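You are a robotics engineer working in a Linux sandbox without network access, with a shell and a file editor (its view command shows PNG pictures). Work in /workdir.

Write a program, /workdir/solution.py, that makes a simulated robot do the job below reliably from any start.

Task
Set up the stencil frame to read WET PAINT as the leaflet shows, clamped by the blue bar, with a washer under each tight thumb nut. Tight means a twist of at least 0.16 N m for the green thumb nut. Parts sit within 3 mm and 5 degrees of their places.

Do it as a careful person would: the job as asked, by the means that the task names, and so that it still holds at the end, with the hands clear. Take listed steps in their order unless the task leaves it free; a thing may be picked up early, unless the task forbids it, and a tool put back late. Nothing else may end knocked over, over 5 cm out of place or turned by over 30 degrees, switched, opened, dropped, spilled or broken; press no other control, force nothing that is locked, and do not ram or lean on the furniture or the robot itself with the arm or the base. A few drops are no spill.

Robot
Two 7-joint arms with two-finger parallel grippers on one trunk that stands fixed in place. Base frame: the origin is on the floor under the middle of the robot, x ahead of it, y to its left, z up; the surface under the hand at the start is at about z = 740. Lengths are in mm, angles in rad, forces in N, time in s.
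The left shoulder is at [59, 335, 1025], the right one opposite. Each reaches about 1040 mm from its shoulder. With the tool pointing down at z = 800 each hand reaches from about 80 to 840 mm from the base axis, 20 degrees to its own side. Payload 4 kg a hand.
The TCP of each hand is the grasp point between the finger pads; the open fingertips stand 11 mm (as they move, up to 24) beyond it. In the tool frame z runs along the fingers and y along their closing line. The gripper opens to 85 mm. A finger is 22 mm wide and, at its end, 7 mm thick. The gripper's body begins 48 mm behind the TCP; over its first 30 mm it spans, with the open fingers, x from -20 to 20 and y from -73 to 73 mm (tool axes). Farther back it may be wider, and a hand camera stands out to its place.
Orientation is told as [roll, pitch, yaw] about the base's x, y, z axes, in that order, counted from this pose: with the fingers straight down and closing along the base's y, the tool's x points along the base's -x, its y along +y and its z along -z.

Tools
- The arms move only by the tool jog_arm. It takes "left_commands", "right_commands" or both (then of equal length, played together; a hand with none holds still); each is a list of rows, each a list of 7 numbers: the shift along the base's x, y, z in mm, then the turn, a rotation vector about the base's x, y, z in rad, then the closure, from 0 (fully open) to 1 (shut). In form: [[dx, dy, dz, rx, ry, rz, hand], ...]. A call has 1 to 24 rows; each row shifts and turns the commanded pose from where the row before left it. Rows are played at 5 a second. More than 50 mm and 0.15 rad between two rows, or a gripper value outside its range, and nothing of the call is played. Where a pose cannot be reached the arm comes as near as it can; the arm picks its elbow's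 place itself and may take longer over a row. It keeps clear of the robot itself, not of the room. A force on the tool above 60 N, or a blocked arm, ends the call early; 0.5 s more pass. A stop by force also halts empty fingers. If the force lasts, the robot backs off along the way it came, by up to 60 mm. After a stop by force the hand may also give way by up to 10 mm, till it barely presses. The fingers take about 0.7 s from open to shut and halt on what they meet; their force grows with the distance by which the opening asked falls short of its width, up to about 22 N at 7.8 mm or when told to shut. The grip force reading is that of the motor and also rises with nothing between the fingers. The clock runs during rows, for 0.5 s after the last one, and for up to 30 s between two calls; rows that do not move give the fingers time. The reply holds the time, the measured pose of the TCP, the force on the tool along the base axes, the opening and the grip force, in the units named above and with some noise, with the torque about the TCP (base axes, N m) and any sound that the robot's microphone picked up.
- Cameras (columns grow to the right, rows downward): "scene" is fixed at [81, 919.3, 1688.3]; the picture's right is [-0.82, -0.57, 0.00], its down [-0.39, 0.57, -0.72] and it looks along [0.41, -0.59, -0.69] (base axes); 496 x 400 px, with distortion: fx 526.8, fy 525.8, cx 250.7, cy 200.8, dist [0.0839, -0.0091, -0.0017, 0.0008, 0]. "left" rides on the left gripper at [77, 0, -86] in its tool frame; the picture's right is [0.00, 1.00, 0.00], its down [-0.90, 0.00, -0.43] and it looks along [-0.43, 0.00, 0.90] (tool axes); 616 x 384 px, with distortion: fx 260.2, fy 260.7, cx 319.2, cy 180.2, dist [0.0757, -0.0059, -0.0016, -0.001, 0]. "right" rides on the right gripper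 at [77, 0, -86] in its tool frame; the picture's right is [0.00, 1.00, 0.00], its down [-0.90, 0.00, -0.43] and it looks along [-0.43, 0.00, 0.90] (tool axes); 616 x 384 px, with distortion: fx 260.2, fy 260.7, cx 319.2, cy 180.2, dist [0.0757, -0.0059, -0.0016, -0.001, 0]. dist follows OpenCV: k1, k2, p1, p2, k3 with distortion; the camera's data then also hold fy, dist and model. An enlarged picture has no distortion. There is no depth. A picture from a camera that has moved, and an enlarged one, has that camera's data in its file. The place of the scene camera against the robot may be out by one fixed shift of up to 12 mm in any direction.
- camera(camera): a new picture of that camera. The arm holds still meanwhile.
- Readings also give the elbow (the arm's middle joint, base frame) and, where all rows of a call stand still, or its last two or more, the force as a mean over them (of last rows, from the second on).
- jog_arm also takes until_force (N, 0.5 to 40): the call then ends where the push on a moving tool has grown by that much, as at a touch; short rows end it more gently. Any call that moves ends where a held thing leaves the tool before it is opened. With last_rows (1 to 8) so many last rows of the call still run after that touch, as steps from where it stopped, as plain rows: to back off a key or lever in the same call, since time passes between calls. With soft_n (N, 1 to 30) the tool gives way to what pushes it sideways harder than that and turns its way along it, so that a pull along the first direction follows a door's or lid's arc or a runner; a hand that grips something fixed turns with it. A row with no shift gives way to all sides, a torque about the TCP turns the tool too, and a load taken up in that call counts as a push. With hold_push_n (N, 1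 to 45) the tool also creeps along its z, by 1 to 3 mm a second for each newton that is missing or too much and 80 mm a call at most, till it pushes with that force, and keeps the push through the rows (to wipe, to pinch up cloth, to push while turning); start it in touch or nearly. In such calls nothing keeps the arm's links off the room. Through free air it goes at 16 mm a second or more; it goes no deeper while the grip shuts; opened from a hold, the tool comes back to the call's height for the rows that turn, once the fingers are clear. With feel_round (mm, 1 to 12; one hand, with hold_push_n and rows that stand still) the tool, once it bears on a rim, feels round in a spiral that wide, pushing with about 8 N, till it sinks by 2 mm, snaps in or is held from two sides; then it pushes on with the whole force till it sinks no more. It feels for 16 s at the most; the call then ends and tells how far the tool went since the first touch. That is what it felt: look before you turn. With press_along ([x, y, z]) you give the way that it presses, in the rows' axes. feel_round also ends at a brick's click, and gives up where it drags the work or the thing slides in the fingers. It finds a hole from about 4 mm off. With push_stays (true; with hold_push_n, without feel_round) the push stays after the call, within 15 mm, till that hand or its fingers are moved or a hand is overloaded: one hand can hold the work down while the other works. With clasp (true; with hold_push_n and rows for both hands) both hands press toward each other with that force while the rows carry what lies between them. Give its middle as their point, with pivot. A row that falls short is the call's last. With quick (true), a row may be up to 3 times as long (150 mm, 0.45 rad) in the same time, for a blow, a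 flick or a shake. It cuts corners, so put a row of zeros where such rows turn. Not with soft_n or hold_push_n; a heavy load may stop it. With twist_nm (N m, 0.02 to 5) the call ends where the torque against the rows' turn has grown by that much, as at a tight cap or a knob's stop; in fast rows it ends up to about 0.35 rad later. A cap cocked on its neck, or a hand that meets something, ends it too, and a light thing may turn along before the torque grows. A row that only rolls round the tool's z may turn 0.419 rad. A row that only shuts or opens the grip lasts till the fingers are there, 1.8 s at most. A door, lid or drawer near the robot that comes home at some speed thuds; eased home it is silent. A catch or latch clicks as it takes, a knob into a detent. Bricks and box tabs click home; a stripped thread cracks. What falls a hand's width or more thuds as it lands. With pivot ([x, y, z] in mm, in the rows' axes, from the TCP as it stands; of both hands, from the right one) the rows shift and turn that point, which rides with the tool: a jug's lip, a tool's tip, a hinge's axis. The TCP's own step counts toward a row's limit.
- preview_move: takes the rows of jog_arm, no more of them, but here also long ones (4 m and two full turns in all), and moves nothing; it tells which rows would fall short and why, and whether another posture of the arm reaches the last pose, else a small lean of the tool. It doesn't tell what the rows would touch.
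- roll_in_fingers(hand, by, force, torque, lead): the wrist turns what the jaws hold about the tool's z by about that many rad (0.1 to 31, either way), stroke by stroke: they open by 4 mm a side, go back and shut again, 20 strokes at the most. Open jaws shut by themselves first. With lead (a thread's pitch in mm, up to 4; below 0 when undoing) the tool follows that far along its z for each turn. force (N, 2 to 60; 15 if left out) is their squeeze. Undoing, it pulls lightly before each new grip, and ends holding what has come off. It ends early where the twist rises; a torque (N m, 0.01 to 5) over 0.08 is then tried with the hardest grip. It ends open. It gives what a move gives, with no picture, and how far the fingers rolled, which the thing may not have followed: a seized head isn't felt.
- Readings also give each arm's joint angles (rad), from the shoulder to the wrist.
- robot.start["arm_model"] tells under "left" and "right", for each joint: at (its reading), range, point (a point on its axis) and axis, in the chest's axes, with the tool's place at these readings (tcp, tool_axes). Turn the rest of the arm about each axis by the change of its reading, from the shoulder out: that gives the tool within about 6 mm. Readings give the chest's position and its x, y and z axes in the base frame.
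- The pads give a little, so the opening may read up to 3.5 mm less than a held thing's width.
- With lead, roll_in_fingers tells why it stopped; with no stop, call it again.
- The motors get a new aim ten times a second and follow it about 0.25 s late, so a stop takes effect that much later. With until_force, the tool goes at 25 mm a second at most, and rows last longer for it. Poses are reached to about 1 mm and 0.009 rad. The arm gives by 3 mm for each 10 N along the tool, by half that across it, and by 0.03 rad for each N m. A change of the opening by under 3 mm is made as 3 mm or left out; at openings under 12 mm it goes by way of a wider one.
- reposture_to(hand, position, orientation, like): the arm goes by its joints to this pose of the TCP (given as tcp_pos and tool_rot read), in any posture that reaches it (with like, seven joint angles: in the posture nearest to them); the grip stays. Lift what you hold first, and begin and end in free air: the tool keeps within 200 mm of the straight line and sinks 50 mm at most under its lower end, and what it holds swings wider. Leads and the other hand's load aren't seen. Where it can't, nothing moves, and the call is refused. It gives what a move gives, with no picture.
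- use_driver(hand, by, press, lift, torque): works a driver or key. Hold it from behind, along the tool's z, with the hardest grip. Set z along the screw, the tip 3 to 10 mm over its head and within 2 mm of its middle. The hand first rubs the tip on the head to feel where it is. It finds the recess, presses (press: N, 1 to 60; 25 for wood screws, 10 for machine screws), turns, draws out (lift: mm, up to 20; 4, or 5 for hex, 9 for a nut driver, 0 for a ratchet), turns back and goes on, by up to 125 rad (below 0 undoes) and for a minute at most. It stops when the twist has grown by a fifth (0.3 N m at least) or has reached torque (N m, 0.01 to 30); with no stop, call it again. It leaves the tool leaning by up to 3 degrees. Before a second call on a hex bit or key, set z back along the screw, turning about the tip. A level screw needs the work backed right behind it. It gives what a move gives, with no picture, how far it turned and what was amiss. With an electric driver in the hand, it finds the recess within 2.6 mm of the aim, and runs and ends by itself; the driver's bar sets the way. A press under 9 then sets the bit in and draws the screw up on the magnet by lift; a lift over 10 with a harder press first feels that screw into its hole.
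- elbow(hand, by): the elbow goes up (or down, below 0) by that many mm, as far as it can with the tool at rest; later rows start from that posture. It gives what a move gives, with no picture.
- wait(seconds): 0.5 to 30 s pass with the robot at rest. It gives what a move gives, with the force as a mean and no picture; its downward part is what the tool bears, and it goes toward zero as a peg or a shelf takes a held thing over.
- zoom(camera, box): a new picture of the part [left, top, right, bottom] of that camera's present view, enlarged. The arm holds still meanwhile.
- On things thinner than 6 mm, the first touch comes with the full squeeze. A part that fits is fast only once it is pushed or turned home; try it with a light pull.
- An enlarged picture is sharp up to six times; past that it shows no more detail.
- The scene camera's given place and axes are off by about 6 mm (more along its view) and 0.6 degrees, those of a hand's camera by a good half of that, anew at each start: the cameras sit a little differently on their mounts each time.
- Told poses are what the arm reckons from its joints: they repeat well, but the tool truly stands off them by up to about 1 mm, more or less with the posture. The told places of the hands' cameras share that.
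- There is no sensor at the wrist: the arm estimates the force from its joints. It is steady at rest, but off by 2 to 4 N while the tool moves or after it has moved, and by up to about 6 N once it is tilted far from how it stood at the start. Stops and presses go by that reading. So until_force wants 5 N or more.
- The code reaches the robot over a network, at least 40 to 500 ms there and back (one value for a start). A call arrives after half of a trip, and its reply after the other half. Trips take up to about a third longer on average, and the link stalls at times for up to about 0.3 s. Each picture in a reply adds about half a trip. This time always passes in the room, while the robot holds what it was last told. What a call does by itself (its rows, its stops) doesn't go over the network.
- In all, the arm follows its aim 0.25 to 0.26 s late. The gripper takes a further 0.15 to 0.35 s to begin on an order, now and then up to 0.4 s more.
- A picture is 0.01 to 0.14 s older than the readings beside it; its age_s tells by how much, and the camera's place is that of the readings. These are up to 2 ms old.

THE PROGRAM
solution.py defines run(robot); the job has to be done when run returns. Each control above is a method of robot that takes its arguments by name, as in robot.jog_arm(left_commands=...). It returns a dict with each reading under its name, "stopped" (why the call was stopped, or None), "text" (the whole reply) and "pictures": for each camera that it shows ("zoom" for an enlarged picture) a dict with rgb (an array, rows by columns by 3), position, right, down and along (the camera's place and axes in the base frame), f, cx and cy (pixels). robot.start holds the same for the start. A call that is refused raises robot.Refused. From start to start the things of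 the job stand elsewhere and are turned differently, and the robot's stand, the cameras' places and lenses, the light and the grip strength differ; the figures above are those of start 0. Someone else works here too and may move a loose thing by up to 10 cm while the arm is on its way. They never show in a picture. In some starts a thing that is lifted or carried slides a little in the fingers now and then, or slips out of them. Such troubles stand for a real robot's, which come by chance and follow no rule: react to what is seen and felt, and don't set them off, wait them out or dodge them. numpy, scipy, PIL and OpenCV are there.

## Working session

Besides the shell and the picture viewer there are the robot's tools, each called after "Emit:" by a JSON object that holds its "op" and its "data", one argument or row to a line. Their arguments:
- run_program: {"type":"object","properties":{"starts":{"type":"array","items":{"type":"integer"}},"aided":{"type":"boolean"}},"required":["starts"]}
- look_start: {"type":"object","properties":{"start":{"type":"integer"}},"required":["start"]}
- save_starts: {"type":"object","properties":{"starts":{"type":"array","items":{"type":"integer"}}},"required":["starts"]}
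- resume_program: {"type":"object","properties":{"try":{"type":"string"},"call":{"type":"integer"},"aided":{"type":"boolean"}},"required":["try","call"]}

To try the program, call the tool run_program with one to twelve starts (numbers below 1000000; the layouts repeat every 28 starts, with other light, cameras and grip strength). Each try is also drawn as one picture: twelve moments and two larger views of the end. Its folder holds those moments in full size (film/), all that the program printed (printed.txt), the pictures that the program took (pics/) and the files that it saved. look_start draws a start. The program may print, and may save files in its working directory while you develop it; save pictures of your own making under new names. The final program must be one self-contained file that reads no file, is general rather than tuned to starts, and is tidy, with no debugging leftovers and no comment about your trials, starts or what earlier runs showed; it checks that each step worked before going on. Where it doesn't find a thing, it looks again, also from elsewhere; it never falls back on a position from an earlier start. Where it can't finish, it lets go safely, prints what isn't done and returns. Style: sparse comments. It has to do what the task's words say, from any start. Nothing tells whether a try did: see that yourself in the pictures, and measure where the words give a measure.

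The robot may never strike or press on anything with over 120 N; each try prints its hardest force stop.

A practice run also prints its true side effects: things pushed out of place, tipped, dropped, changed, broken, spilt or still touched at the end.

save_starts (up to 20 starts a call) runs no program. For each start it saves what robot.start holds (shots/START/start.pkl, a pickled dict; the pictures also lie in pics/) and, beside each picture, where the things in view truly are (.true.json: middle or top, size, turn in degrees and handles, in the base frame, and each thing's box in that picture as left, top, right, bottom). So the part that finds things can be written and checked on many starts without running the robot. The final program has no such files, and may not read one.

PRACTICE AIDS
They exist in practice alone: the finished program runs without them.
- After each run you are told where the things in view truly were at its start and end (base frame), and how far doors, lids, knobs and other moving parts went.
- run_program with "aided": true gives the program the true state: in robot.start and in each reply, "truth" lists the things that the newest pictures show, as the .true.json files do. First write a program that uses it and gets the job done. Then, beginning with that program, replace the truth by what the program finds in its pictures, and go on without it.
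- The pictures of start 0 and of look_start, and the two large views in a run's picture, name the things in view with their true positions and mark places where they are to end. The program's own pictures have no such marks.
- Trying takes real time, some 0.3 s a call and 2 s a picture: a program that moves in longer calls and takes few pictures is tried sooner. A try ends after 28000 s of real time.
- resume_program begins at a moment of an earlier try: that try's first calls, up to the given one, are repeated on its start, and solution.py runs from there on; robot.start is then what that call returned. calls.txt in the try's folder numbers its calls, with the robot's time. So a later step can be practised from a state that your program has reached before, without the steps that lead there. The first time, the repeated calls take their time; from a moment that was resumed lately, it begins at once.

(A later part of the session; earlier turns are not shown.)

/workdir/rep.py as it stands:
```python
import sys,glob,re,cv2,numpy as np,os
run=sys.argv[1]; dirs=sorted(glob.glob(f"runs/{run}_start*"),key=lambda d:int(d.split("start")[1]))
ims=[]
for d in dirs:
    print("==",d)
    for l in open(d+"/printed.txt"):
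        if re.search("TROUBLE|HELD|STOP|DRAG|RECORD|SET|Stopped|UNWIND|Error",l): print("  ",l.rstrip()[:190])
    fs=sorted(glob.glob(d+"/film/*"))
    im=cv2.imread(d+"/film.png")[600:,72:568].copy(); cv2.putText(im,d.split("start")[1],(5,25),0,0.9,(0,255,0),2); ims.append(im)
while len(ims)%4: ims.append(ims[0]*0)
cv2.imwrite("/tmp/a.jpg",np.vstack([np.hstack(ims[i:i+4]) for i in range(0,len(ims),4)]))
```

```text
truly, at the start (base frame, mm): stencil frame middle [554.0, 76.0, 761.0], turned -90.0 degrees; letter stencil middle [661.0, -106.0, 748.0], turned -96.0 degrees; letter stencil middle [693.0, 169.0, 748.0], turned -94.0 degrees; letter stencil middle [816.0, -266.0, 748.0], turned -15.0 degrees; blank stencil middle [680.0, 48.0, 748.0], turned -92.0 degrees; letter stencil middle [700.0, 368.0, 748.0], turned -93.0 degrees; letter stencil middle [687.0, -222.0, 748.0], turned -100.0 degrees; letter stencil middle [705.0, 111.0, 748.0], turned -88.0 degrees; letter stencil middle [684.0, 265.0, 748.0], turned -124.0 degrees; letter stencil middle [664.0, -34.0, 748.0], turned -71.0 degrees; blue clamp bar middle [381.0, -56.0, 746.0], turned 80.0 degrees; steel washer middle [550.0, 369.0, 757.0], turned 108.0 degrees; steel washer middle [599.0, -207.0, 757.0], turned 70.0 degrees; green thumb nut middle [353.0, 261.0, 748.0], turned 178.0 degrees; green thumb nut middle [507.0, -184.0, 748.0], turned 141.0 degrees; short black spacer middle [605.0, -390.0, 745.0], turned 90.0 degrees
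truly, at the end (base frame, mm): stencil frame middle [554.0, 76.0, 761.0], turned -90.0 degrees; letter stencil middle [552.0, 225.0, 759.0], turned -90.0 degrees; letter stencil middle [553.0, 187.0, 759.0], turned -90.0 degrees; letter stencil middle [554.0, -72.0, 759.0], turned -90.0 degrees; blank stencil middle [553.0, 114.0, 759.0], turned -91.0 degrees; letter stencil middle [554.0, 77.0, 759.0], turned -90.0 degrees; letter stencil middle [554.0, 39.0, 759.0], turned -90.0 degrees; letter stencil middle [553.0, 2.0, 759.0], turned -90.0 degrees; letter stencil middle [554.0, -35.0, 759.0], turned -90.0 degrees; letter stencil middle [553.0, 151.0, 759.0], turned -90.0 degrees; blue clamp bar middle [572.0, 76.0, 759.0], turned 90.0 degrees; steel washer middle [570.0, 266.0, 766.0], turned -23.0 degrees; green thumb nut middle [570.0, 266.0, 775.0], turned 126.0 degrees; green thumb nut middle [573.0, -114.0, 775.0], turned -119.0 degrees; orange end disc middle [520.0, -390.0, 745.0], turned 90.0 degrees; narrow blue ring middle [530.0, -475.0, 746.0], turned 90.0 degrees
3 frame r frame q1.00 s0.14 (-0.1 -0.1 -0.4 | 0.04 -0.02 0.02)
  #184 grip r nut q0.98 s0.72 (0.0 0.1 -0.2 | 0.01 0.14 -0.00)
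  down False [[-0.44, -0.12, -0.57]]
  roll 0.21 None 17.104 [-0.2 -1.2] 38.4
  roll 0.21 None 12.566 [ 0.1 -1.2] 38.4
  roll 0.21 None 1.745 [-0.  -1.1] 38.4
  #185 frame r frame q1.00 s0.38 (1.2 -0.5 -0.0 | 0.06 0.00 -0.02)
  #186 seated r nut q1.00 s0.65 (0.0 -0.1 -0.7 | 0.41 -0.02 -0.00)
  sits [[-0.04, -0.05, -0.68]]
  #187 frame r frame q1.00 s0.18 (-1.1 0.5 -0.1 | 0.01 0.00 0.04)
  #188 seated r nut q1.00 s0.67 (-0.1 -0.0 -0.7 | 0.16 -0.19 0.00)
  roll 0.1 the twist at the wrist rose to the torque asked for 7.906 [-0.1 -0.5] 38.4
  #189 frame r frame q1.00 s0.34 (0.9 0.6 -0.0 | -0.05 -0.05 -0.03)
  #190 seated r nut q1.00 s0.67 (-0.0 0.0 -0.9 | 0.22 0.11 0.00)
  #191 frame l frame q1.00 s0.26 (-0.3 -0.8 -0.3 | 0.00 0.09 -0.01)
  #192 seated l nut q1.00 s0.67 (-0.1 0.0 -0.1 | 0.00 -0.08 -0.00)
  roll 0.21 the twist at the wrist rose to the torque asked for 5.812 [-0.2  0.7] 39.3
  roll 0.36 the twist at the wrist rose to the torque asked for 1.012 [-0.1  0.5] 38.4
  roll 0.36 the twist at the wrist rose to the torque asked for 0.017 [-0.1  0.6] 38.4
  roll 0.36 None 1.204 [-0.5  0.4] 38.7
  #193 frame l frame q1.00 s0.38 (0.3 0.1 0.2 | 0.02 -0.03 0.03)
  #194 seated l nut q1.00 s0.65 (-0.1 0.1 -0.5 | -0.11 -0.20 -0.00)
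  #195 frame r frame q1.00 s0.28 (-0.6 0.2 -0.4 | -0.03 -0.08 -0.10)
  #196 seated r nut q1.00 s0.67 (-0.1 -0.1 -1.2 | 0.22 -0.32 0.00)
  roll 0.21 the twist at the wrist rose to the torque asked for 0.035 [0.1 0.2] 39.3
  roll 0.36 the twist at the wrist rose to the torque asked for 0.017 [0.1 0.1] 38.4
  roll 0.36 None 1.204 [0.4 0.3] 38.7
  roll 0.36 the twist at the wrist rose to the torque asked for 0.367 [ 0.1 -0.5] 39.3
  #197 frame r frame q1.00 s0.37 (0.7 0.4 0.0 | -0.05 -0.04 0.06)
  #198 seated r nut q1.00 s0.65 (-0.0 0.0 -1.0 | 0.12 -0.17 -0.00)
  #199 frame l frame q1.00 s0.28 (0.1 -0.5 -0.3 | -0.10 0.08 0.03)
  #200 seated l nut q1.00 s0.67 (-0.1 0.0 -0.5 | -0.17 -0.26 -0.00)
  roll 0.21 the twist at the wrist rose to the torque asked for 0.035 [-0.1  0.1] 38.4
  roll 0.36 the twist at the wrist rose to the torque asked for 0.017 [-0.2 -0.2] 38.4
  roll 0.36 None 1.204 [0.1 0.1] 38.7
  roll 0.36 the twist at the wrist rose to the torque asked for 0.768 [0.1 0.2] 39.6
  #201 frame l frame q1.00 s0.36 (0.2 -0.6 -0.1 | 0.01 0.03 -0.04)
  #202 seated l nut q1.00 s0.67 (-0.0 0.1 -0.5 | 0.05 -0.10 0.00)

start 36: the program ran to its end; ended at 1183 s after 514 calls; force stops 0; side effects: none; picture: runs/046_start36/film.png
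truly, at the start (base frame, mm): stencil frame middle [615.0, 202.0, 761.0], turned -90.0 degrees; letter stencil middle [739.0, 58.0, 748.0], turned -90.0 degrees; letter stencil middle [733.0, 361.0, 748.0], turned -85.0 degrees; letter stencil middle [737.0, -69.0, 748.0], turned -111.0 degrees; blank stencil middle [720.0, 195.0, 748.0], turned -88.0 degrees; letter stencil middle [714.0, 528.0, 748.0], turned 21.0 degrees; letter stencil middle [735.0, 3.0, 748.0], turned -89.0 degrees; letter stencil middle [734.0, 249.0, 748.0], turned -90.0 degrees; letter stencil middle [734.0, 435.0, 748.0], turned -108.0 degrees; letter stencil middle [734.0, 118.0, 748.0], turned -83.0 degrees; blue clamp bar middle [541.0, 235.0, 746.0], turned -90.0 degrees; steel washer middle [597.0, 454.0, 757.0], turned 99.0 degrees; steel washer middle [637.0, -90.0, 757.0], turned 86.0 degrees; green thumb nut middle [519.0, 518.0, 748.0], turned 142.0 degrees; green thumb nut middle [467.0, 46.0, 748.0], turned -67.0 degrees; orange end disc middle [570.0, -240.0, 745.0], turned 90.0 degrees
truly, at the end (base frame, mm): stencil frame middle [615.0, 202.0, 761.0], turned -91.0 degrees; letter stencil middle [616.0, 351.0, 759.0], turned -91.0 degrees; letter stencil middle [616.0, 314.0, 759.0], turned -91.0 degrees; letter stencil middle [613.0, 54.0, 759.0], turned -90.0 degrees; blank stencil middle [615.0, 240.0, 759.0], turned -91.0 degrees; letter stencil middle [614.0, 203.0, 759.0], turned -91.0 degrees; letter stencil middle [614.0, 165.0, 759.0], turned -91.0 degrees; letter stencil middle [614.0, 128.0, 759.0], turned -91.0 degrees; letter stencil middle [614.0, 91.0, 759.0], turned -91.0 degrees; letter stencil middle [615.0, 277.0, 759.0], turned -91.0 degrees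; blue clamp bar middle [633.0, 202.0, 759.0], turned -91.0 degrees; steel washer middle [635.0, 392.0, 766.0], turned -1.0 degrees; green thumb nut middle [634.0, 392.0, 775.0], turned 87.0 degrees; green thumb nut middle [631.0, 12.0, 775.0], turned -103.0 degrees; narrow blue ring middle [530.0, -455.0, 746.0], turned 90.0 degrees; washer rest middle [597.0, 454.0, 748.0], turned -81.0 degrees
l nut q1.00 s0.75 (-0.1 0.0 0.2 | 0.01 -0.00 -0.00)
  miss [[-0.17, 0.06, -0.12]]
  #176 frame l frame q1.00 s0.17 (-0.2 -0.2 -0.0 | 0.04 -0.01 0.04)
  #177 grip l nut q1.00 s0.75 (0.1 0.0 -0.1 | 0.00 0.20 -0.00)
  down False [[-0.35, -0.03, -0.56]]
  roll 0.21 None 17.628 [-0.6  0.2] 38.8
  roll 0.21 None 12.741 [ 0.4 -0.4] 38.4
  roll 0.21 None 1.047 [ 0.  -0.4] 38.4
  #178 frame l frame q1.00 s0.37 (0.2 -0.3 0.1 | 0.07 0.03 0.02)
  #179 seated l nut q1.00 s0.65 (-0.1 -0.0 -0.8 | 0.01 0.08 -0.00)
  sits [[0.05, -0.01, -0.76]]
  #180 frame l frame q1.00 s0.19 (-0.4 0.1 0.0 | 0.02 -0.01 0.03)
  #181 seated l nut q1.00 s0.67 (-0.1 -0.0 -0.5 | -0.06 -0.13 0.00)
  roll 0.1 the twist at the wrist rose to the torque asked for 7.261 [-0.1 -0.4] 38.4
  #182 frame l frame q1.00 s0.40 (0.6 0.1 -0.0 | 0.11 0.01 -0.03)
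  #183 seated l nut q1.00 s0.67 (-0.0 -0.0 -0.8 | -0.03 -0.33 0.00)
  #184 frame l frame q1.00 s0.19 (-0.0 0.2 0.1 | -0.06 -0.02 -0.02)
  #185 seated l nut q1.00 s0.67 (-0.1 0.0 -0.4 | -0.20 -0.24 0.00)
  roll 0.21 it turns too hard, or the strokes slip, at about 0.17 N m 4.835 [ 0.2 -0. ] 38.8
  roll 0.21 the twist at the wrist rose to the torque asked for 0.489 [-0.1 -0. ] 38.4
  roll 0.36 the twist at the wrist rose to the torque asked for 1.012 [-0.3  0.2] 38.4
  roll 0.36 the twist at the wrist rose to the torque asked for 0.017 [-0.3  0.5] 38.4
  roll 0.36 None 1.204 [-1.2 -0. ] 38.4
  #186 frame l frame q1.00 s0.37 (-0.4 -0.4 -0.1 | -0.04 0.02 -0.03)
  #187 seated l nut q1.00 s0.65 (-0.1 0.0 -0.7 | -0.10 -0.01 -0.00)
  #188 frame l frame q1.00 s0.22 (0.2 0.1 0.1 | 0.03 -0.00 0.01)
  #189 seated l nut q1.00 s0.67 (-0.1 0.0 -0.8 | -0.13 -0.27 -0.00)
  roll 0.21 the twist at the wrist rose to the torque asked for 0.017 [-0.2 -0.3] 38.8
  roll 0.36 None 1.204 [ 1.3 -0.3] 39.1
  roll 0.36 None 1.204 [-0.1 -0.3] 40.0
  roll 0.36 None 1.204 [-0.5 -0.7] 39.7
  #190 frame l frame q1.00 s0.40 (0.4 -0.0 -0.0 | 0.08 0.01 -0.02)
  #191 seated l nut q1.00 s0.65 (0.0 -0.0 -0.7 | -0.05 -0.20 0.00)
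  #192 frame l frame q1.00 s0.21 (-0.4 0.3 -0.1 | 0.02 0.00 -0.02)
  #193 seated l nut q1.00 s0.67 (-0.1 -0.0 -0.8 | 0.12 -0.27 0.00)
  roll 0.21 the twist at the wrist rose to the torque asked for 0.035 [-0.   0.3] 39.7
  roll 0.36 None 1.204 [2.3 0.4] 38.4
  roll 0.36 None 1.204 [-0.1  0.2] 39.1
  roll 0.36 None 1.204 [0.4 0.3] 38.8
  #194 frame l frame q1.00 s0.29 (-0.2 0.0 -0.1 | 0.01 0.02 -0.06)
  #195 seated l nut q1.00 s0.65 (-0.0 0.0 -0.7 | -0.03 -0.15 -0.00)

start 39: the program ran to its end; ended at 1236 s after 522 calls; force stops 0; side effects: none; picture: runs/046_start39/film.png
truly, at the start (base frame, mm): stencil frame middle [603.0, 173.0, 761.0], turned -86.0 degrees; letter stencil middle [735.0, 13.0, 748.0], turned -84.0 degrees; letter stencil middle [718.0, 308.0, 748.0], turned -84.0 degrees; letter stencil middle [768.0, -179.0, 748.0], turned 108.0 degrees; blank stencil middle [735.0, 156.0, 748.0], turned -83.0 degrees; letter stencil middle [601.0, 508.0, 748.0], turned -117.0 degrees; letter stencil middle [726.0, -101.0, 748.0], turned -109.0 degrees; letter stencil middle [751.0, 217.0, 748.0], turned -88.0 degrees; letter stencil middle [750.0, 378.0, 748.0], turned -103.0 degrees; letter stencil middle [722.0, 91.0, 748.0], turned -84.0 degrees; blue clamp bar middle [436.0, 183.0, 746.0], turned -85.0 degrees; steel washer middle [690.0, 446.0, 757.0], turned 102.0 degrees; steel washer middle [557.0, -101.0, 757.0], turned 109.0 degrees; green thumb nut middle [470.0, 437.0, 748.0], turned -117.0 degrees; green thumb nut middle [473.0, -161.0, 748.0], turned 130.0 degrees; washer rest middle [557.0, -101.0, 748.0], turned -71.0 degrees
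truly, at the end (base frame, mm): stencil frame middle [602.0, 173.0, 761.0], turned -86.0 degrees; letter stencil middle [593.0, 322.0, 759.0], turned -86.0 degrees; letter stencil middle [595.0, 285.0, 759.0], turned -86.0 degrees; letter stencil middle [612.0, 26.0, 759.0], turned -87.0 degrees; blank stencil middle [601.0, 211.0, 759.0], turned -86.0 degrees; letter stencil middle [602.0, 173.0, 759.0], turned -86.0 degrees; letter stencil middle [604.0, 137.0, 759.0], turned -87.0 degrees; letter stencil middle [607.0, 100.0, 759.0], turned -86.0 degrees; letter stencil middle [610.0, 63.0, 759.0], turned -87.0 degrees; letter stencil middle [598.0, 248.0, 759.0], turned -86.0 degrees; blue clamp bar middle [621.0, 174.0, 759.0], turned 94.0 degrees; steel washer middle [609.0, 364.0, 766.0], turned 4.0 degrees; green thumb nut middle [608.0, 364.0, 775.0], turned -177.0 degrees; green thumb nut middle [633.0, -15.0, 775.0], turned 5.0 degrees; narrow blue ring middle [530.0, -505.0, 746.0], turned 90.0 degrees; narrow blue ring middle [580.0, -375.0, 746.0], turned 90.0 degrees
2, -0.25, -0.27]]
  roll 0.21 None 16.581 [ 0.4 -0.8] 38.4
  roll 0.21 None 12.741 [ 0.  -1.1] 38.4
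  roll 0.21 None 2.094 [ 0.  -1.1] 38.4
  #182 frame r frame q1.00 s0.37 (0.7 -0.2 0.2 | 0.10 0.04 0.06)
  #183 seated r nut q1.00 s0.65 (-0.1 -0.0 -0.6 | -0.07 -0.27 -0.00)
  sits [[-0.01, -0.07, -0.55]]
  #184 frame r frame q1.00 s0.20 (-0.5 0.5 -0.5 | 0.16 -0.05 -0.06)
  #185 seated r nut q1.00 s0.67 (-0.1 -0.0 -0.6 | 0.05 -0.01 0.00)
  roll 0.1 the twist at the wrist rose to the torque asked for 7.557 [-0.7 -0.5] 38.4
  #186 frame r frame q1.00 s0.33 (0.5 -0.1 0.0 | 0.01 0.02 0.02)
  #187 seated r nut q1.00 s0.67 (0.0 0.1 -0.8 | 0.08 0.20 0.00)
  #188 frame l frame q1.00 s0.20 (-0.3 -0.0 0.1 | 0.03 0.00 -0.04)
  #189 seated l nut q1.00 s0.67 (-0.1 -0.0 -0.2 | 0.23 -0.29 -0.00)
  roll 0.21 the twist at the wrist rose to the torque asked for 5.986 [-0.4  0. ] 38.9
  roll 0.36 the twist at the wrist rose to the torque asked for 0.681 [-0.5 -0.1] 39.2
  roll 0.36 the twist at the wrist rose to the torque asked for 0.017 [-0.6 -0.1] 38.4
  roll 0.36 the twist at the wrist rose to the torque asked for 0.017 [-0.6 -0.1] 38.4
  #190 frame l frame q1.00 s0.27 (-0.1 -0.3 0.4 | 0.00 -0.07 0.03)
  #191 seated l nut q1.00 s0.65 (-0.1 0.0 -0.4 | -0.11 -0.29 -0.00)
  #192 frame l frame q1.00 s0.27 (-0.6 -0.9 -0.1 | -0.02 0.04 0.15)
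  #193 seated l nut q1.00 s0.67 (-0.1 -0.1 -0.5 | 0.68 0.02 0.00)
  roll 0.21 the twist at the wrist rose to the torque asked for 0.017 [0.  0.4] 39.2
  roll 0.36 the twist at the wrist rose to the torque asked for 0.017 [-0.1  0.8] 38.4
  roll 0.36 the twist at the wrist rose to the torque asked for 0.035 [ 0.  -0.1] 38.4
  roll 0.36 the twist at the wrist rose to the torque asked for 0.017 [0.  0.6] 38.4
  #194 frame l frame q1.00 s0.16 (-0.1 -0.1 -0.3 | 0.06 0.00 -0.03)
  #195 seated l nut q1.00 s0.65 (-0.1 -0.1 -0.6 | 0.51 -0.26 0.00)
  #196 frame l frame q1.00 s0.20 (0.7 0.8 0.1 | -0.04 -0.02 -0.11)
  #197 seated l nut q1.00 s0.67 (-0.1 -0.0 -0.3 | 0.19 -0.23 -0.00)
  roll 0.21 the twist at the wrist rose to the torque asked for 0.017 [0.  0.5] 38.4
  roll 0.36 the twist at the wrist rose to the torque asked for 0.017 [-0.1  0.4] 38.4
  roll 0.36 the twist at the wrist rose to the torque asked for 0.017 [-0.2  0.7] 38.4
  roll 0.36 the twist at the wrist rose to the torque asked for 0.017 [-0.3 -0.7] 38.4
  #198 frame l frame q1.00 s0.27 (-0.0 0.0 0.4 | 0.01 -0.08 0.02)
  #199 seated l nut q1.00 s0.65 (-0.1 -0.0 -0.3 | 0.04 -0.31 0.00)

start 41: the program ran to its end; ended at 1207 s after 570 calls; force stops 0; side effects: none; picture: runs/046_start41/film.png
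truly, at the start (base frame, mm): stencil frame middle [573.0, 84.0, 761.0], turned 90.0 degrees; letter stencil middle [684.0, -74.0, 748.0], turned -96.0 degrees; letter stencil middle [689.0, 208.0, 748.0], turned -83.0 degrees; letter stencil middle [626.0, -295.0, 748.0], turned -105.0 degrees; blank stencil middle [674.0, 64.0, 748.0], turned -87.0 degrees; letter stencil middle [689.0, 386.0, 748.0], turned 88.0 degrees; letter stencil middle [670.0, -167.0, 748.0], turned -96.0 degrees; letter stencil middle [682.0, 122.0, 748.0], turned -90.0 degrees; letter stencil middle [680.0, 292.0, 748.0], turned -89.0 degrees; letter stencil middle [675.0, -9.0, 748.0], turned -87.0 degrees; blue clamp bar middle [357.0, -6.0, 746.0], turned -52.0 degrees; steel washer middle [583.0, 347.0, 757.0], turned 100.0 degrees; steel washer middle [620.0, -230.0, 757.0], turned 93.0 degrees; green thumb nut middle [475.0, 254.0, 748.0], turned -25.0 degrees; green thumb nut middle [507.0, -236.0, 748.0], turned 121.0 degrees; washer rest middle [620.0, -230.0, 748.0], turned -87.0 degrees
truly, at the end (base frame, mm): stencil frame middle [572.0, 84.0, 761.0], turned 90.0 degrees; letter stencil middle [572.0, -64.0, 759.0], turned 90.0 degrees; letter stencil middle [572.0, -28.0, 759.0], turned 90.0 degrees; letter stencil middle [572.0, 232.0, 759.0], turned 90.0 degrees; blank stencil middle [572.0, 47.0, 759.0], turned 90.0 degrees; letter stencil middle [572.0, 84.0, 759.0], turned 90.0 degrees; letter stencil middle [571.0, 121.0, 759.0], turned 89.0 degrees; letter stencil middle [572.0, 157.0, 759.0], turned 89.0 degrees; letter stencil middle [572.0, 195.0, 759.0], turned 90.0 degrees; letter stencil middle [573.0, 10.0, 759.0], turned 90.0 degrees; blue clamp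 bar middle [554.0, 83.0, 759.0], turned 90.0 degrees; steel washer middle [553.0, 273.0, 766.0], turned 0.0 degrees; steel washer middle [554.0, -106.0, 766.0], turned -180.0 degrees; green thumb nut middle [553.0, 274.0, 775.0], turned -88.0 degrees; green thumb nut middle [555.0, -106.0, 775.0], turned -14.0 degrees; orange end disc middle [520.0, -390.0, 745.0], turned 90.0 degrees
)
  miss [[0.62, -0.22, -0.67]]
  #186 frame l frame q1.00 s0.21 (0.1 0.0 -1.0 | 0.04 -0.17 0.02)
  #187 grip l nut q0.98 s0.77 (0.0 0.0 0.2 | 0.01 -0.13 0.00)
  miss [[-0.46, -0.4, -0.09]]
  #188 frame l frame q1.00 s0.14 (-0.1 -0.0 -0.5 | 0.05 -0.01 0.00)
  #189 grip l nut q1.00 s0.75 (0.1 0.1 -0.1 | 0.01 -0.39 0.00)
  down False [[-0.29, 0.04, 0.19]]
  roll 0.21 None 14.661 [-0.2  0.9] 39.6
  roll 0.21 None 15.708 [-1.7  0. ] 38.3
  roll 0.21 None 1.047 [-0.6 -0.1] 38.3
  #190 frame l frame q1.00 s0.37 (0.8 2.1 -0.5 | 0.10 -0.05 0.18)
  #191 seated l nut q1.00 s0.65 (-0.1 -0.2 -0.5 | 1.16 -0.40 0.00)
  sits [[-0.22, -0.0, -0.5]]
  #192 frame l frame q1.00 s0.26 (-0.9 -1.0 -1.0 | 0.07 -0.18 -0.10)
  #193 seated l nut q1.00 s0.67 (-0.0 -0.0 -1.1 | 0.19 0.12 0.00)
  roll 0.1 the twist at the wrist rose to the torque asked for 8.063 [0.2 0.8] 38.0
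  #194 frame l frame q1.00 s0.14 (0.1 0.2 -0.3 | 0.10 -0.01 0.11)
  #195 seated l nut q1.00 s0.65 (-0.2 -0.3 -0.5 | 1.11 -0.69 -0.00)
  #196 frame r frame q1.00 s0.19 (-0.8 -0.2 0.1 | 0.04 0.01 -0.09)
  #197 seated r nut q1.00 s0.67 (-0.1 -0.1 -0.8 | 0.31 -0.27 0.00)
  roll 0.21 it turns too hard, or the strokes slip, at about 0.18 N m 4.835 [ 1.  -0.1] 38.3
  roll 0.21 the twist at the wrist rose to the torque asked for 0.489 [0.1 0.2] 38.3
  roll 0.36 None 1.204 [0.5 0.4] 38.9
  roll 0.36 None 1.204 [-0.1  0. ] 38.3
  roll 0.36 None 1.204 [ 0.1 -0.3] 38.3
  #198 frame r frame q1.00 s0.33 (-0.3 -0.6 -0.3 | 0.07 0.04 -0.16)
  #199 seated r nut q1.00 s0.65 (-0.0 -0.0 -0.8 | -0.22 -0.16 -0.00)
  #200 frame l frame q1.00 s0.21 (1.3 0.6 -0.4 | 0.02 -0.01 0.14)
  #201 seated l nut q1.00 s0.67 (-0.1 -0.1 -1.6 | 0.58 -0.11 -0.00)
  roll 0.21 the twist at the wrist rose to the torque asked for 0.035 [-0.4 -0.1] 39.3
  roll 0.36 None 1.204 [-0.9 -0.3] 38.9
  roll 0.36 None 1.204 [-0.2  0.1] 38.9
  roll 0.36 None 1.204 [0.3 0.8] 39.6
  #202 frame l frame q1.00 s0.23 (-0.3 1.2 0.0 | 0.10 0.06 0.05)
  #203 seated l nut q1.00 s0.65 (-0.1 -0.1 -1.4 | 0.53 -0.47 0.00)
  #204 frame r frame q1.00 s0.24 (-0.7 -0.8 0.6 | -0.03 -0.11 -0.07)
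  #205 seated r nut q1.00 s0.67 (-0.1 -0.1 -0.7 | 0.51 -0.33 0.00)
  roll 0.21 the twist at the wrist rose to the torque asked for 0.0 [0.  0.6] 38.3
  roll 0.36 None 1.204 [-0.1  0.2] 38.9
  roll 0.36 None 1.204 [0.1 0.1] 38.9
  roll 0.36 None 1.204 [-0.6  0.2] 39.6
  #206 frame r frame q1.00 s0.26 (0.1 -1.1 -0.1 | 0.05 0.00 -0.30)
  #207 seated r nut q1.00 s0.65 (0.1 0.2 -0.2 | -1.19 0.05 0.00)

start 56: the program ran to its end; ended at 1206 s after 527 calls; force stops 0; side effects: none; picture: runs/046_start56/film.png
truly, at the start (base frame, mm): stencil frame middle [566.0, 131.0, 761.0], turned -94.0 degrees; letter stencil middle [684.0, -20.0, 748.0], turned -97.0 degrees; letter stencil middle [683.0, 238.0, 748.0], turned -83.0 degrees; letter stencil middle [743.0, -167.0, 748.0], turned -96.0 degrees; blank stencil middle [699.0, 124.0, 748.0], turned -89.0 degrees; letter stencil middle [813.0, 348.0, 748.0], turned 72.0 degrees; letter stencil middle [683.0, -100.0, 748.0], turned -85.0 degrees; letter stencil middle [685.0, 179.0, 748.0], turned -92.0 degrees; letter stencil middle [719.0, 329.0, 748.0], turned 8.0 degrees; letter stencil middle [698.0, 48.0, 748.0], turned -83.0 degrees; blue clamp bar middle [376.0, 69.0, 746.0], turned 101.0 degrees; steel washer middle [611.0, 423.0, 757.0], turned 82.0 degrees; steel washer middle [496.0, -147.0, 757.0], turned 90.0 degrees; green thumb nut middle [613.0, 508.0, 748.0], turned -26.0 degrees; green thumb nut middle [544.0, -200.0, 748.0], turned -59.0 degrees; washer rest middle [496.0, -147.0, 748.0], turned -90.0 degrees
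truly, at the end (base frame, mm): stencil frame middle [565.0, 131.0, 761.0], turned -93.0 degrees; letter stencil middle [574.0, 279.0, 759.0], turned -94.0 degrees; letter stencil middle [572.0, 242.0, 759.0], turned -93.0 degrees; blank stencil middle [567.0, 168.0, 759.0], turned -94.0 degrees; letter stencil middle [565.0, 131.0, 759.0], turned -93.0 degrees; letter stencil middle [562.0, 94.0, 759.0], turned -94.0 degrees; letter stencil middle [561.0, 58.0, 759.0], turned -94.0 degrees; letter stencil middle [569.0, 205.0, 759.0], turned -94.0 degrees; blue clamp bar middle [584.0, 130.0, 759.0], turned 86.0 degrees; steel washer middle [595.0, 319.0, 766.0], turned -3.0 degrees; green thumb nut middle [594.0, 320.0, 775.0], turned -170.0 degrees; narrow blue ring middle [480.0, -555.0, 746.0], turned 90.0 degrees; narrow blue ring middle [530.0, -425.0, 746.0], turned 90.0 degrees; orange end disc middle [520.0, -340.0, 745.0], turned 90.0 degrees; long white spacer middle [610.0, -420.0, 750.0], turned 90.0 degrees; washer rest middle [611.0, 423.0, 748.0], turned -98.0 degrees
e [[-0.1, -0.25, -0.31]]
  roll 0.21 None 16.93 [0.1 0.1] 38.7
  roll 0.21 None 12.566 [-1.2 -0.1] 38.7
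  roll 0.21 None 1.92 [-0.1  0.4] 38.7
  #179 frame r frame q1.00 s0.37 (0.0 -0.0 0.1 | 0.08 -0.00 0.01)
  #180 seated r nut q1.00 s0.65 (0.0 -0.0 -0.2 | -0.04 -0.20 -0.00)
  sits [[0.01, -0.03, -0.15]]
  #181 frame r frame q1.00 s0.26 (0.1 -0.3 0.4 | 0.09 0.08 0.04)
  #182 seated r nut q1.00 s0.67 (-0.1 -0.0 -0.3 | 0.32 -0.25 -0.00)
  roll 0.1 the twist at the wrist rose to the torque asked for 7.732 [0.2 0.1] 38.7
  #183 frame r frame q1.00 s0.33 (-0.1 0.3 -0.2 | 0.03 -0.04 -0.10)
  #184 seated r nut q1.00 s0.67 (-0.1 0.1 -0.6 | 0.11 -0.46 0.00)
  #185 frame l frame q1.00 s0.18 (0.5 0.5 -0.3 | 0.03 0.02 0.08)
  #186 seated l nut q1.00 s0.67 (-0.1 0.0 -0.5 | -0.09 -0.19 0.00)
  roll 0.21 the twist at the wrist rose to the torque asked for 5.637 [-0.4  0.3] 37.6
  roll 0.36 the twist at the wrist rose to the torque asked for 0.82 [-0.6 -0.1] 38.7
  roll 0.36 the twist at the wrist rose to the torque asked for 0.035 [-0.9 -0.1] 38.7
  roll 0.36 the twist at the wrist rose to the torque asked for 0.035 [-1.1  0.4] 38.7
  #187 frame l frame q1.00 s0.25 (-0.4 -0.4 -0.4 | 0.05 0.05 0.18)
  #188 seated l nut q1.00 s0.67 (-0.1 -0.0 -0.6 | 0.08 -0.41 0.00)
  #189 frame r frame q1.00 s0.27 (0.0 -0.8 0.5 | 0.14 0.10 -0.03)
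  #190 seated r nut q1.00 s0.67 (-0.1 -0.1 -0.5 | 0.32 -0.40 -0.00)
  roll 0.21 the twist at the wrist rose to the torque asked for 0.0 [-0.3 -0.4] 38.4
  roll 0.36 the twist at the wrist rose to the torque asked for 0.017 [-0.4 -0.3] 38.1
  roll 0.36 the twist at the wrist rose to the torque asked for 0.017 [-0.5 -0.4] 38.1
  roll 0.36 the twist at the wrist rose to the torque asked for 0.017 [-0.5 -0.2] 38.1
  #191 frame r frame q1.00 s0.17 (-0.2 0.2 -0.1 | 0.06 -0.01 -0.07)
  #192 seated r nut q1.00 s0.67 (-0.1 -0.1 -0.5 | 0.42 -0.16 0.00)
  #193 frame l frame q1.00 s0.20 (0.3 0.3 -0.1 | -0.01 -0.01 0.06)
  #194 seated l nut q1.00 s0.67 (-0.1 -0.0 -0.7 | -0.04 -0.46 0.00)
  roll 0.21 the twist at the wrist rose to the torque asked for 0.0 [-0.6  0.3] 38.4
  roll 0.36 the twist at the wrist rose to the torque asked for 0.0 [-0.8 -0.4] 38.1
  roll 0.36 the twist at the wrist rose to the torque asked for 0.017 [-0.9  0.1] 38.4
  roll 0.36 the twist at the wrist rose to the torque asked for 0.017 [-1.6 -0.2] 38.4
  #195 frame l frame q1.00 s0.27 (-0.1 -0.6 -0.2 | 0.03 -0.02 0.21)
  #196 seated l nut q1.00 s0.67 (-0.1 0.1 -0.7 | -0.15 -0.39 0.00)
```

```bash
cd /workdir && python rep.py 046 | grep -v "width [0-9.]* of [0-9.]* at.*None$" | cut -c1-200; for s in 43 42 44 45 46 47 48 34 36 39 41 56; do grep -c "HELD" runs/046_start$s/printed.txt; done | tr '\n' ' '
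```

```text
== runs/046_start34
   HELD W stencil width 0.0 of 2.0 at [552.6 225.6 792. ] before [ 660.6 -104.8  792.4] stopped in row 10 (right hand): the held thing left the tool; the commanded pose is now the measured one
   TROUBLE Trouble the W stencil has left the fingers
== runs/046_start36
   HELD T stencil width 0.0 of 1.9 at [736.5 -69.8 791.7] before [737.1 -69.8 753. ] stopped in row 3 (right hand): the held thing left the tool; the commanded pose is now the measured one
   TROUBLE Trouble the T stencil has left the fingers
== runs/046_start39
   HELD A stencil width 0.0 of 2.0 at [608.2 128.2 792.5] before [ 723.6 -101.2  792.2] stopped in row 7 (right hand): the held thing left the tool; the commanded pose is now the measured one
   TROUBLE Trouble the A stencil has left the fingers
   HELD I stencil width 0.0 of 2.0 at [750.5 218.7 792.4] before [750.6 218.8 752.5] stopped in row 3 (left hand): the held thing left the tool; the commanded pose is now the measured one
   TROUBLE Trouble the I stencil has left the fingers
   DRAG [-60.62177826 -35.           0.        ] right (762.7 -176.9 765.1 | 2.50 -11.18 -107.71)
== runs/046_start41
   HELD T stencil width 0.0 of 2.0 at [ 626.9 -297.8  752.2] before [ 626.4 -297.1  740. ] stopped in row 3 (right hand): the held thing left the tool; the commanded pose is now the measured on
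   TROUBLE Trouble the T stencil has left the fingers
   SET stencil (378.0 -216.8 768.3 | 0.00 0.00 90.15) 0.006066761669029263
   HELD T stencil width 0.0 of 2.0 at [ 450.2 -230.3  792.1] before [ 627.5 -297.3  792.5] stopped in row 6 (right hand): the held thing left the tool; the commanded pose is now the measured on
   TROUBLE Trouble the T stencil has left the fingers
   TROUBLE Trouble the nut isn't as it was
   SET nut on its side (454.0 -134.1 761.9 | -28.11 11.49 -112.22) 0.01470594873672404
== runs/046_start42
== runs/046_start43
   DRAG [-86.93332437 -23.29371406   0.        ] left (848.0 484.5 763.8 | 4.26 -22.52 119.57)
== runs/046_start44
== runs/046_start45
== runs/046_start46
== runs/046_start47
== runs/046_start48
   HELD T stencil width 0.0 of 2.0 at [691.7  47.4 792.6] before [691.3  46.9 752.9] stopped in row 3 (left hand): the held thing left the tool; the commanded pose is now the measured one
   TROUBLE Trouble the T stencil has left the fingers
   HELD A stencil width 0.0 of 2.0 at [ 685.9 -108.1  792.2] before [ 685.9 -108.7  752.4] stopped in row 3 (right hand): the held thing left the tool; the commanded pose is now the measured on
   TROUBLE Trouble the A stencil has left the fingers
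   HELD I stencil width 0.0 of 2.0 at [693.2 184.7 792.9] before [693.1 185.  752.8] stopped in row 3 (left hand): the held thing left the tool; the commanded pose is now the measured one
   TROUBLE Trouble the I stencil has left the fingers
== runs/046_start56
   DRAG [-63.63961031  63.63961031   0.        ] left (804.2 348.2 764.5 | 0.42 -22.91 98.44)
   HELD A stencil width 0.0 of 1.9 at [683.1 -98.2 793.9] before [682.1 -98.8 751.7] stopped in row 4 (right hand): the held thing left the tool; the commanded pose is now the measured one
   TROUBLE Trouble the A stencil has left the fingers
   TROUBLE Trouble the nut isn't as it was
0 0 0 0 0 0 3 9 1 2 2 1 
```

View /tmp/a.jpg

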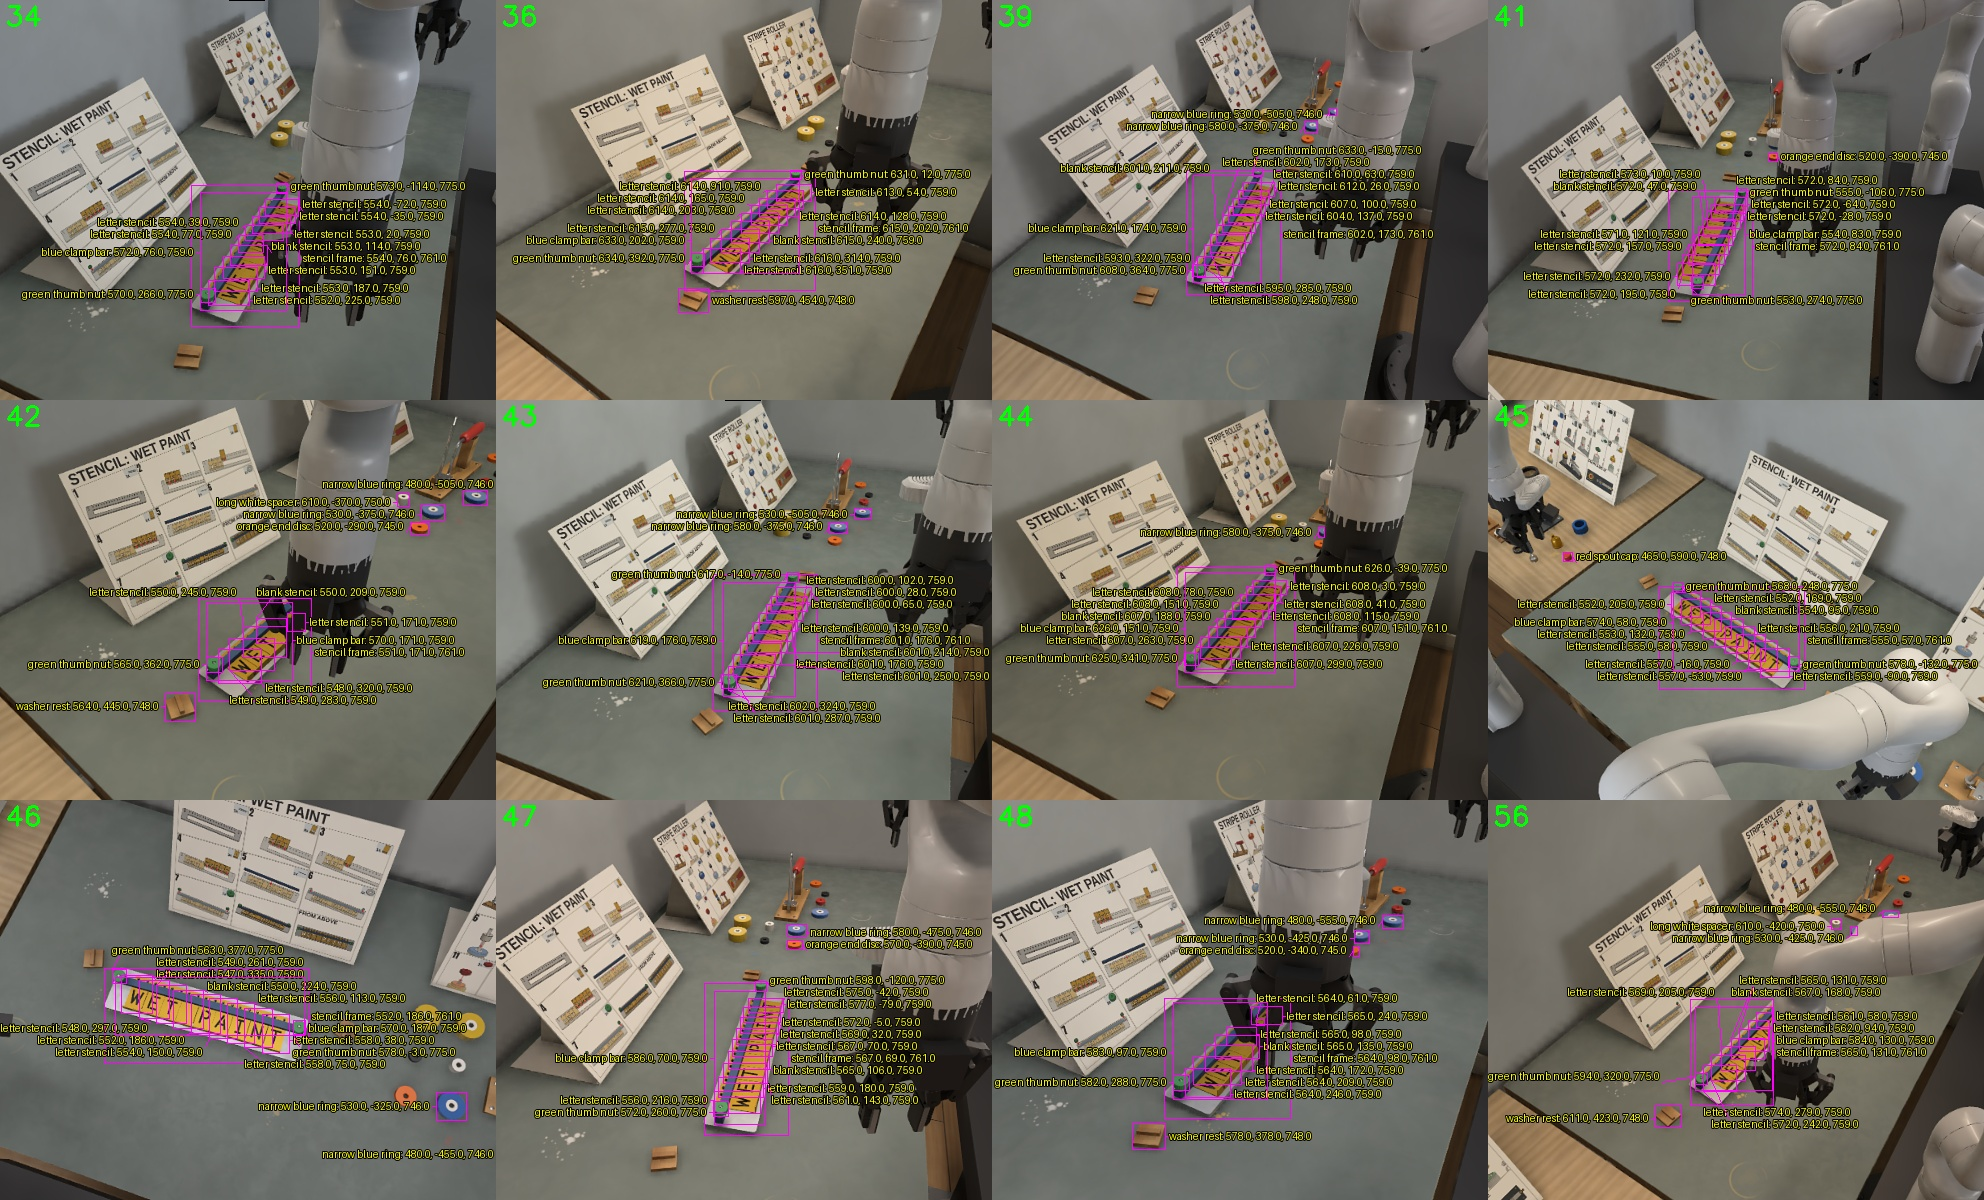

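```bash
cd /workdir && grep -h -o "TROUBLE.*" runs/0{2,3,4}*_start*/printed.txt | sed 's/the [A-Za-z]* stencil/the stencil/' | sort | uniq -c | sort -rn | head -40; grep -l "the \(bar\|nut\|washer\) has left" runs/*/printed.txt
```

```text
     24 TROUBLE Trouble stopped in row 2 (right hand): the arm was blocked (forearm on something outside); the commanded pose is now the measured one
     21 TROUBLE Trouble the left arm can't reach the pose
     20 TROUBLE Trouble the stencil has left the fingers
     10 TROUBLE Trouble the nut isn't down tight
      7 TROUBLE the stencil isn't where it was
      7 TROUBLE Trouble the nut has left the fingers
      5 TROUBLE the nut won't go on
      5 TROUBLE no pose reaches that place
      4 TROUBLE the fingers came down on something beside the stencil
      3 TROUBLE the stencil doesn't sit well in the fingers
      3 TROUBLE Trouble the nut isn't as it was
      3 TROUBLE Trouble stopped in row 2 (right hand): the arm was blocked; the commanded pose is now the measured one
      2 TROUBLE the bar won't line up
      2 TROUBLE the bar won't go on
      2 TROUBLE Trouble the washer has left the fingers
      2 TROUBLE Trouble the stencil isn't where it was
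      2 TROUBLE Trouble the stencil isn't as it was
      2 TROUBLE Trouble the nut has turned too far in the fingers
      2 TROUBLE Trouble the bar won't line up
      1 TROUBLE the stencil isn't in its seat
      1 TROUBLE the stencil has left the fingers
      1 TROUBLE the left arm can't reach the pose
      1 TROUBLE the bar isn't in its seat
      1 TROUBLE stopped in row 1 (left hand): the force on the tool passed its limit at 67 N (the readings are from after the stop); the commanded pose is now the measured one
      1 TROUBLE stopped in row 1 (left hand): the force on the tool passed its limit at 62 N (the readings are from after the stop); the commanded pose is now the measured one
      1 TROUBLE stopped in row 1 (left hand): the force on the tool passed its limit at 61 N (the readings are from after the stop); the commanded pose is now the measured one
      1 TROUBLE out of reach
      1 TROUBLE Trouble the right arm can't reach the pose
      1 TROUBLE Trouble the fingers missed the stencil
      1 TROUBLE Trouble the fingers came down on something beside the nut
      1 TROUBLE Trouble the bar isn't in its seat
      1 TROUBLE Trouble stopped in row 1 (right hand): the arm was blocked (forearm on something outside); the commanded pose is now the measured one
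      1 TROUBLE Refused row 1 steps farther than a row can; nothing moved
runs/034_start8/printed.txt
runs/039_start9/printed.txt
runs/040_start9/printed.txt
runs/043_start9/printed.txt
```

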